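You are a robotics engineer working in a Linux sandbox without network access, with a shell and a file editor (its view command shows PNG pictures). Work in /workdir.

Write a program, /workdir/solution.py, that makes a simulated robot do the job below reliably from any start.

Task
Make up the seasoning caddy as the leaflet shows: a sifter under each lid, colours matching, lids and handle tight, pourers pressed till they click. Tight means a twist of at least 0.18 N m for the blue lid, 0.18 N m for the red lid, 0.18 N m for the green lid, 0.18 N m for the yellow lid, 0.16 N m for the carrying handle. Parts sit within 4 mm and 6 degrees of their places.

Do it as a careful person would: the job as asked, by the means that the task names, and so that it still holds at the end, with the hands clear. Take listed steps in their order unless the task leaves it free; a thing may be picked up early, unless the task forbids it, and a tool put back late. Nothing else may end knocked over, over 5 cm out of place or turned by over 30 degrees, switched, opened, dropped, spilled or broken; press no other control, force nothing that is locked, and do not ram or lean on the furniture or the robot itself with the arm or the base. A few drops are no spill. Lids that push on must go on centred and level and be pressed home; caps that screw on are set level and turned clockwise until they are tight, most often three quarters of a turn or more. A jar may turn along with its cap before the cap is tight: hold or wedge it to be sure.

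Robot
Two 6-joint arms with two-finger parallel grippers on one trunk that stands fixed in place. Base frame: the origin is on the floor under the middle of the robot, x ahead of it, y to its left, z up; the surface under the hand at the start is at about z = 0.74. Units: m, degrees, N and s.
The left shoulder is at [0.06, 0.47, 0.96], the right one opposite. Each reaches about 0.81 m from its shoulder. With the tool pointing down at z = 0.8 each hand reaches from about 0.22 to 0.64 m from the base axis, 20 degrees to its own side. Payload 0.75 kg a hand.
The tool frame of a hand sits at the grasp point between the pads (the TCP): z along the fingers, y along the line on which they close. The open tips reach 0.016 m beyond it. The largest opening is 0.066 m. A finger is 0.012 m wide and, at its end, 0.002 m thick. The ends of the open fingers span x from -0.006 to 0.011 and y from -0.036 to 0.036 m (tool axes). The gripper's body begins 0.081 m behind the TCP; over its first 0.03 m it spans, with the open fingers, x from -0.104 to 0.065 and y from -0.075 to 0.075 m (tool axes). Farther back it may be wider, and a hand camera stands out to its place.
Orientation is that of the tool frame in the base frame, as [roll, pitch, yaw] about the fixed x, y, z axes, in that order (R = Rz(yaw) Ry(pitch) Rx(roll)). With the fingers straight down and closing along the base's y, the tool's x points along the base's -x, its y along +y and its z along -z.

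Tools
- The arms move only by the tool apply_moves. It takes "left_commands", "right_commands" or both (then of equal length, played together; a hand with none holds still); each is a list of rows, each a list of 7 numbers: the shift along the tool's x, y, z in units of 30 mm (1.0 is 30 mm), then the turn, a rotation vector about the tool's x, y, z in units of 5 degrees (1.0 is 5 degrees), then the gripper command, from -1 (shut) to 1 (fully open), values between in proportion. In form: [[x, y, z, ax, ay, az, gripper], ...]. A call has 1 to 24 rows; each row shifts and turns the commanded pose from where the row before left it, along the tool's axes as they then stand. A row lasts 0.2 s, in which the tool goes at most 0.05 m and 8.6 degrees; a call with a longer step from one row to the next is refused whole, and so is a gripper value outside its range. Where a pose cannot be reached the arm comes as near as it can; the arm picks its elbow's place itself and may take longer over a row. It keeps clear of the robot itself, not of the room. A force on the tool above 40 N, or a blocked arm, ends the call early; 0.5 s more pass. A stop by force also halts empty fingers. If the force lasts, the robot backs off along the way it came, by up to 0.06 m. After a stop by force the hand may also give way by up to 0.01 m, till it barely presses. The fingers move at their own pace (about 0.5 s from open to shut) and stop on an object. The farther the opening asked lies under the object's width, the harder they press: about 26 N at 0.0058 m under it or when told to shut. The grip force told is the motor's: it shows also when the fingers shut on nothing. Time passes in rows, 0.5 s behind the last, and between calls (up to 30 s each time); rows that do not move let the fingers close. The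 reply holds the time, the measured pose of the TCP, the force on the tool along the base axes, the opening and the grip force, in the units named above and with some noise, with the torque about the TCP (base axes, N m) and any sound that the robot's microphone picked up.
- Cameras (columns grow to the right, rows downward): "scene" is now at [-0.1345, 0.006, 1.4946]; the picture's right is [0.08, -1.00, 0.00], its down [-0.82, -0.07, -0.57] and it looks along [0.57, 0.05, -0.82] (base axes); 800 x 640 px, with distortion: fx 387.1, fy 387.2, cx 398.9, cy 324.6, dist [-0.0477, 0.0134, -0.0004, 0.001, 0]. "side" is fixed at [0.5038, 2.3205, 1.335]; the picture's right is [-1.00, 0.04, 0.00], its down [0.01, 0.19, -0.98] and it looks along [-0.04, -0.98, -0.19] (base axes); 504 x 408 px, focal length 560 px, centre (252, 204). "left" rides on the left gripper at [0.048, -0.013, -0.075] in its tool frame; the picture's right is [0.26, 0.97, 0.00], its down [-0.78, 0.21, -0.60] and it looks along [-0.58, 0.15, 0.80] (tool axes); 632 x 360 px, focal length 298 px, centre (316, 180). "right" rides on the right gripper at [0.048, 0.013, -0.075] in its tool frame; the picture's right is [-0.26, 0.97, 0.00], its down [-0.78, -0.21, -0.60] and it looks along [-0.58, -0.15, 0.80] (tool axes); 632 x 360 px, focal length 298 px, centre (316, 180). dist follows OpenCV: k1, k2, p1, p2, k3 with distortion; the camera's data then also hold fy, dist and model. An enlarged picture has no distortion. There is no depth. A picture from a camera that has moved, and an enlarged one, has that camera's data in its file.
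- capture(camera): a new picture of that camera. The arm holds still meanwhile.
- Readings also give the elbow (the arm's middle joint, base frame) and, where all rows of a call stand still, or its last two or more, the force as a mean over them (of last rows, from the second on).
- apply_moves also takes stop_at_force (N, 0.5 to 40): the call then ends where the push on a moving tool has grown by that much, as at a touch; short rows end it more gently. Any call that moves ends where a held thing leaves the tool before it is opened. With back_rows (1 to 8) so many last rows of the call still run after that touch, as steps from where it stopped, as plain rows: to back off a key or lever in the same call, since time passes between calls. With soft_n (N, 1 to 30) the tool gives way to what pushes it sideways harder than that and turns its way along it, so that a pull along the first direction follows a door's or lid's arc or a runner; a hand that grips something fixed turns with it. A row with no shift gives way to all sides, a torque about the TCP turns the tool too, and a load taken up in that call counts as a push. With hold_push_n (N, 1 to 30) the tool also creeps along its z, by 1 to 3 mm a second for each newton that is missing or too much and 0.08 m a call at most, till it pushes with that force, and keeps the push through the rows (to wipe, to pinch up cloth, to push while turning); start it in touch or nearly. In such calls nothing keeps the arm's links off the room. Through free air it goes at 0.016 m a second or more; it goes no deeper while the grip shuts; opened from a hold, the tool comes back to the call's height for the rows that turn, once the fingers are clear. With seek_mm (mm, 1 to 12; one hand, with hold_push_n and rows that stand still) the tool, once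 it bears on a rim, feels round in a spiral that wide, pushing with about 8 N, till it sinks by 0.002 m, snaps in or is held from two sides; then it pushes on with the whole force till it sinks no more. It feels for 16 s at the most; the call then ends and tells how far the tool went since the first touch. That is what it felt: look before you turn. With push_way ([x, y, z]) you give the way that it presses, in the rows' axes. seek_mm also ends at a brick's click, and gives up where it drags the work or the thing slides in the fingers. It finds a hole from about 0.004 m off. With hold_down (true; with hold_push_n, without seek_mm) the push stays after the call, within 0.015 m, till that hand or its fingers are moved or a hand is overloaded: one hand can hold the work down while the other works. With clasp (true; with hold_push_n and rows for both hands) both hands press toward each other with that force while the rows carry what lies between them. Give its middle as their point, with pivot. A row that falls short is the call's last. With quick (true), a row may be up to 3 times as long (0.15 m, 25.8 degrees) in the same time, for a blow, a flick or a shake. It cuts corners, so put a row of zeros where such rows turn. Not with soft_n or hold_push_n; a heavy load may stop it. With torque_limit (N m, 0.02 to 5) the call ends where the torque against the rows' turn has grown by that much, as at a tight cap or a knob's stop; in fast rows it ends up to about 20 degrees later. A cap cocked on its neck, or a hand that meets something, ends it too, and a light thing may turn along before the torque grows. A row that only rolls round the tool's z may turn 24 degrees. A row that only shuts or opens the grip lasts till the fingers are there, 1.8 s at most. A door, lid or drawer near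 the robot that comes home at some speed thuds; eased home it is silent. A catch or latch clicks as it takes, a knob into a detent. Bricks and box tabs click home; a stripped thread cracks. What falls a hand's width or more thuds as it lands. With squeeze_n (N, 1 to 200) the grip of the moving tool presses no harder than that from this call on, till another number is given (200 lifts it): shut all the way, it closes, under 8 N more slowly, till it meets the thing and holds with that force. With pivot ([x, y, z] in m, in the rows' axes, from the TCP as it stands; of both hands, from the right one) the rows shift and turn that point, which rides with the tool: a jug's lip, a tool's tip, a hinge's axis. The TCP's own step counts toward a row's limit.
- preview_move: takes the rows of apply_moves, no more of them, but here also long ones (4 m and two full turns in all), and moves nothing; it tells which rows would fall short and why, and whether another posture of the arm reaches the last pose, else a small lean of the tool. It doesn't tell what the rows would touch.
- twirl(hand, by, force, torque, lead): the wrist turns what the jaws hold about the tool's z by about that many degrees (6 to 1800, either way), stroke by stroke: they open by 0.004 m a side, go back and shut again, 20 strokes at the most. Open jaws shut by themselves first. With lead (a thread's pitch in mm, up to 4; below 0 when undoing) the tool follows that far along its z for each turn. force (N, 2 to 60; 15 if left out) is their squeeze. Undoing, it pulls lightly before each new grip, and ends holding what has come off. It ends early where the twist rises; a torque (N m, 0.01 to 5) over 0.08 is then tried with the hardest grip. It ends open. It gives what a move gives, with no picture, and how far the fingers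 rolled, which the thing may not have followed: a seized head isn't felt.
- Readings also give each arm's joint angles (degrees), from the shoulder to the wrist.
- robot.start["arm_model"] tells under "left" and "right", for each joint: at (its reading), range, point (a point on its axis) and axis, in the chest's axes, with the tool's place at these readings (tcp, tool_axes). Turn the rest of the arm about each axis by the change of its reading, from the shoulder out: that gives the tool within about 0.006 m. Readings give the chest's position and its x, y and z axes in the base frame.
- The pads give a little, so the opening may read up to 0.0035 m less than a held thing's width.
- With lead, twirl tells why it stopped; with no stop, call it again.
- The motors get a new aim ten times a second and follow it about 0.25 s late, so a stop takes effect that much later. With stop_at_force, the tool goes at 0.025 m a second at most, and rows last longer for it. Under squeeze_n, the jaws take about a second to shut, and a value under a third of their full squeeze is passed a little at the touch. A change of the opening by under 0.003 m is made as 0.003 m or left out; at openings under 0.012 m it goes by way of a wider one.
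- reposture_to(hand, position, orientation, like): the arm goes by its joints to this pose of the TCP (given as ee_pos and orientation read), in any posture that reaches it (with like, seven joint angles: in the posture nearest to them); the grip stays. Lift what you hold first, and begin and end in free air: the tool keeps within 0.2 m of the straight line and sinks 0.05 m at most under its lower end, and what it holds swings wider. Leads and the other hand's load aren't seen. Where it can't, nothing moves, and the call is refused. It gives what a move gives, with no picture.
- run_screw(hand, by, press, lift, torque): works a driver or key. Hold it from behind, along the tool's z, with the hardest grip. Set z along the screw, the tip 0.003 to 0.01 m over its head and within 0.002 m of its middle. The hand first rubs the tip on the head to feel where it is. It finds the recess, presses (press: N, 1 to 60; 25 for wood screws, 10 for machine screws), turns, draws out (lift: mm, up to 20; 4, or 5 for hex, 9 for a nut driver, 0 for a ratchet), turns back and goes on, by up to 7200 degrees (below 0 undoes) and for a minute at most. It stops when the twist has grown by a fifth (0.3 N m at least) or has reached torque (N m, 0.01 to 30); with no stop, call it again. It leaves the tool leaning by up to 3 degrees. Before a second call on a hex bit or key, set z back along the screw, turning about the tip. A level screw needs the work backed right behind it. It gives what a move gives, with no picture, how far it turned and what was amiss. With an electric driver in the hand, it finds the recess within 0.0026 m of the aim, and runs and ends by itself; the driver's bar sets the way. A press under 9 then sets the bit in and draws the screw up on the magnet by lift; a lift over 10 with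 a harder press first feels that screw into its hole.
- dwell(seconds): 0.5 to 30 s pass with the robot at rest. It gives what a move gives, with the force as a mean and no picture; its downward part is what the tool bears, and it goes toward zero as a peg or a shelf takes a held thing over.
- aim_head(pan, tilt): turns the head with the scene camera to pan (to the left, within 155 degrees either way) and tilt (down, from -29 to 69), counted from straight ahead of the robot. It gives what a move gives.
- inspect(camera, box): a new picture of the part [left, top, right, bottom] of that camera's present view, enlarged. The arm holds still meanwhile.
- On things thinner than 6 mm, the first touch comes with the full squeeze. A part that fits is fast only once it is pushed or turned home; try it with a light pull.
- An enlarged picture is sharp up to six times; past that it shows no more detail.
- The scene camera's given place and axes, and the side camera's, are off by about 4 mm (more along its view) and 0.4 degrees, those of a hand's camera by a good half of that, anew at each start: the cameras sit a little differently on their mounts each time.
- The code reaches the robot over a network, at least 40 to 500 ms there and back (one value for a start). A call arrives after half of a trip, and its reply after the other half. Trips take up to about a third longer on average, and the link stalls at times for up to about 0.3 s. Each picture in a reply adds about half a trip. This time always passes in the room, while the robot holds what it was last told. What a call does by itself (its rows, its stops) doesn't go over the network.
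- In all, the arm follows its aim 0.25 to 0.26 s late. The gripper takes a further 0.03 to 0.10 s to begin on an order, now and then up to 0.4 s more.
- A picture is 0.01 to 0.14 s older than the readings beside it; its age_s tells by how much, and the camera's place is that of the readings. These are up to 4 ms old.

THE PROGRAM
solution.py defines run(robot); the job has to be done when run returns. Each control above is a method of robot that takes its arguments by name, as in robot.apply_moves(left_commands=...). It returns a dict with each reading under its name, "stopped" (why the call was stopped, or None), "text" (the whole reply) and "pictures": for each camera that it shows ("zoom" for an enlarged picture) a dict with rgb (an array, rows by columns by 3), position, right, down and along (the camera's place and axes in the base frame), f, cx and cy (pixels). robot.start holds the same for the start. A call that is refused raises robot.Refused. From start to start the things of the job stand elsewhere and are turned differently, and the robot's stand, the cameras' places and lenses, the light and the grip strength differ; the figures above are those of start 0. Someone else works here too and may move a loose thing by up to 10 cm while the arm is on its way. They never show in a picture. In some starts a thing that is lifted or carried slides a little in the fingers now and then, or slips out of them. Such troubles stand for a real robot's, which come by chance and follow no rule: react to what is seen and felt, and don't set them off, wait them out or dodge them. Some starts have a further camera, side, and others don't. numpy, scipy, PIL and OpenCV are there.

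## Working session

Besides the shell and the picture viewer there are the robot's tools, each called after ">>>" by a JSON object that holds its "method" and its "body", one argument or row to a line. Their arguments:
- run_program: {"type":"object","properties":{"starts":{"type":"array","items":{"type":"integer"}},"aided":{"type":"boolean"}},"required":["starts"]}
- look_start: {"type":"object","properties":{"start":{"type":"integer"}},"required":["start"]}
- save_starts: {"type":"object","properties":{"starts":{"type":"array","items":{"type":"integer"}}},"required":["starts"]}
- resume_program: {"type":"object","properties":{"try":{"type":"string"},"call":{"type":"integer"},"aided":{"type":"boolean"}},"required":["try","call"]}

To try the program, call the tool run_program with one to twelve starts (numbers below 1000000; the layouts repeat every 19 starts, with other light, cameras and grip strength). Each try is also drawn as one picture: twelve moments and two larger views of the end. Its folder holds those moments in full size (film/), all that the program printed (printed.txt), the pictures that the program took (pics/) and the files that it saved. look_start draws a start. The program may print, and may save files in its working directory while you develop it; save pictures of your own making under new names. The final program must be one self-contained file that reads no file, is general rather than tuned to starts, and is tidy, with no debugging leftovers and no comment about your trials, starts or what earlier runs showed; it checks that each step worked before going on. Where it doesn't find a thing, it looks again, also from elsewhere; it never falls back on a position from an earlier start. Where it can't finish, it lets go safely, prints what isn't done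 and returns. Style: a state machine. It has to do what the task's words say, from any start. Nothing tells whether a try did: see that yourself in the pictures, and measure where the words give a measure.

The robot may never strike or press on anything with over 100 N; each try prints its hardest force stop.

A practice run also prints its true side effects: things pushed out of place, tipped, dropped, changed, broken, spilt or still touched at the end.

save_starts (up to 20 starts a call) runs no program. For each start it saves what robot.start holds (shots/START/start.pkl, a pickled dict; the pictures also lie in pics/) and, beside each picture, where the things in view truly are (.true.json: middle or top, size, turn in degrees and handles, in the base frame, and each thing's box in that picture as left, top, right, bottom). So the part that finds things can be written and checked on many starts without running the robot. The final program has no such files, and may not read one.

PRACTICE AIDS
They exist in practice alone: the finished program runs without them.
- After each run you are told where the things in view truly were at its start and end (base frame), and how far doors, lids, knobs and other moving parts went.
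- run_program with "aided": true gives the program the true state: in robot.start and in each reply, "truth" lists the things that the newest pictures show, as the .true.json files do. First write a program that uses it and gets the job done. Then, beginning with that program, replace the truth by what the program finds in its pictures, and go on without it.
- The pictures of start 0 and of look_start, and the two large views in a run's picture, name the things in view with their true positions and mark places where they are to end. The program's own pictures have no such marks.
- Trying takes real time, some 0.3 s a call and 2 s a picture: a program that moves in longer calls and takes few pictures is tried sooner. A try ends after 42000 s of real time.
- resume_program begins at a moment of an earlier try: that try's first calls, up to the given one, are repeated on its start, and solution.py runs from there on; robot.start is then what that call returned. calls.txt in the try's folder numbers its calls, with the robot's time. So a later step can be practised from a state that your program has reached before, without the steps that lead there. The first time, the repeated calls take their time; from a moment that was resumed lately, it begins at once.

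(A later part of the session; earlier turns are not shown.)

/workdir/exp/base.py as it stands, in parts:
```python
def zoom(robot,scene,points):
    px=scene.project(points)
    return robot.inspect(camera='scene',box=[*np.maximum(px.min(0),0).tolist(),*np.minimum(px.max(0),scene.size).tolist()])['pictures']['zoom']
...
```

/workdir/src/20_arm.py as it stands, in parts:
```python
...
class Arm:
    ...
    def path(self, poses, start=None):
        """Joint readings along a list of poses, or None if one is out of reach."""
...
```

View /workdir/tmp/a.png

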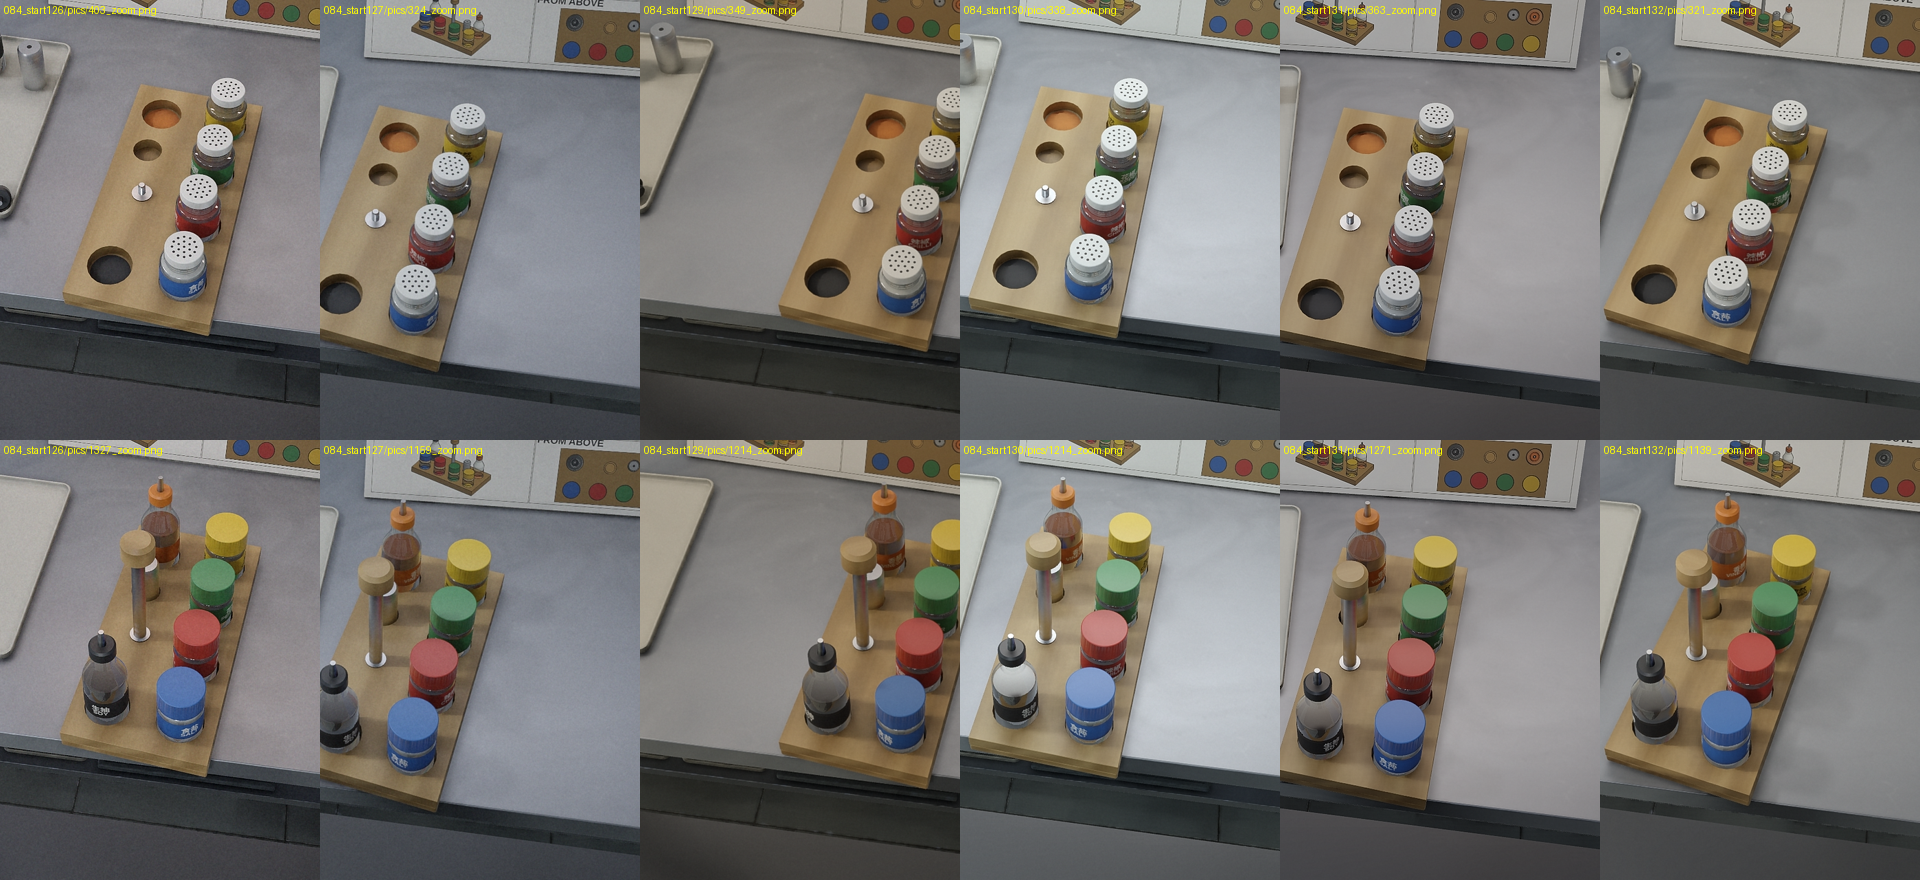

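```bash
cd /workdir && cat > tmp/s.py <<'EOF'
import glob,os
from PIL import Image,ImageDraw
num=lambda f:int(os.path.basename(f).split('_')[0])
rows=[]
for r,lo,hi in(('083_start121',85,185),('084_start126',120,250),('084_start131',140,225)):
    fs=[f for f in sorted(glob.glob(f'runs/{r}/pics/*zoom.png'),key=num) if lo<=num(f)<=hi]
    print(r,[num(f) for f in fs]); rows+=fs[:12]
rows.append('runs/083_start122/pics/318_zoom.png')
c=7; W,H=280,224; S=Image.new('RGB',(W*c,H*-(-len(rows)//c)))
for k,f in enumerate(rows):
    i=Image.open(f).convert('RGB').resize((W,H)); ImageDraw.Draw(i).text((3,3),f[14:17]+':%d'%num(f),fill=(255,255,0)); S.paste(i,(W*(k%c),H*(k//c)))
S.save('tmp/b.png')
EOF
python3 tmp/s.py
```

```text
083_start121 [89, 90, 110, 111, 112, 113, 115, 116, 143, 144, 177, 178]
084_start126 [136, 137, 157, 158, 159, 160, 162, 163, 186, 187, 207, 208, 236, 237]
084_start131 [147, 148, 166, 167, 168, 201, 202, 213, 214, 215]
```

View /workdir/tmp/b.png

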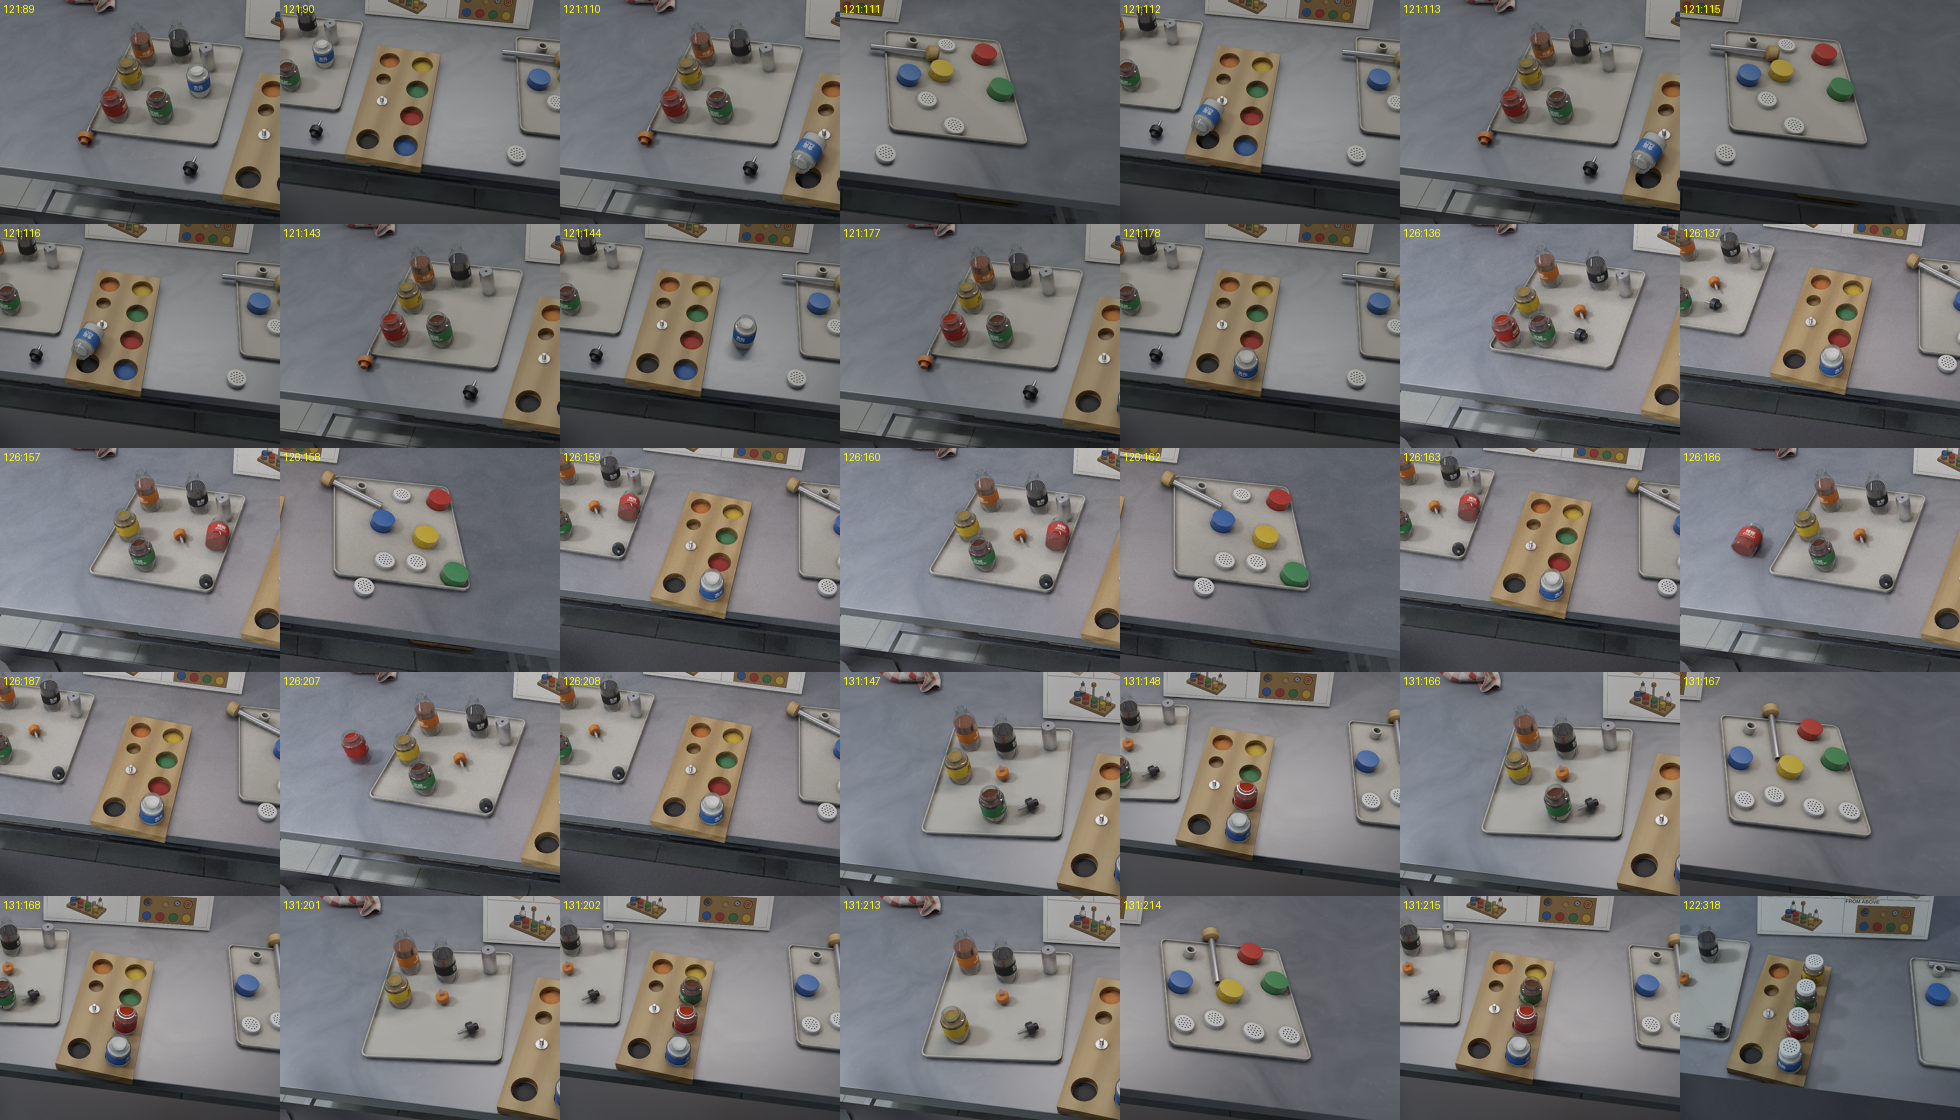

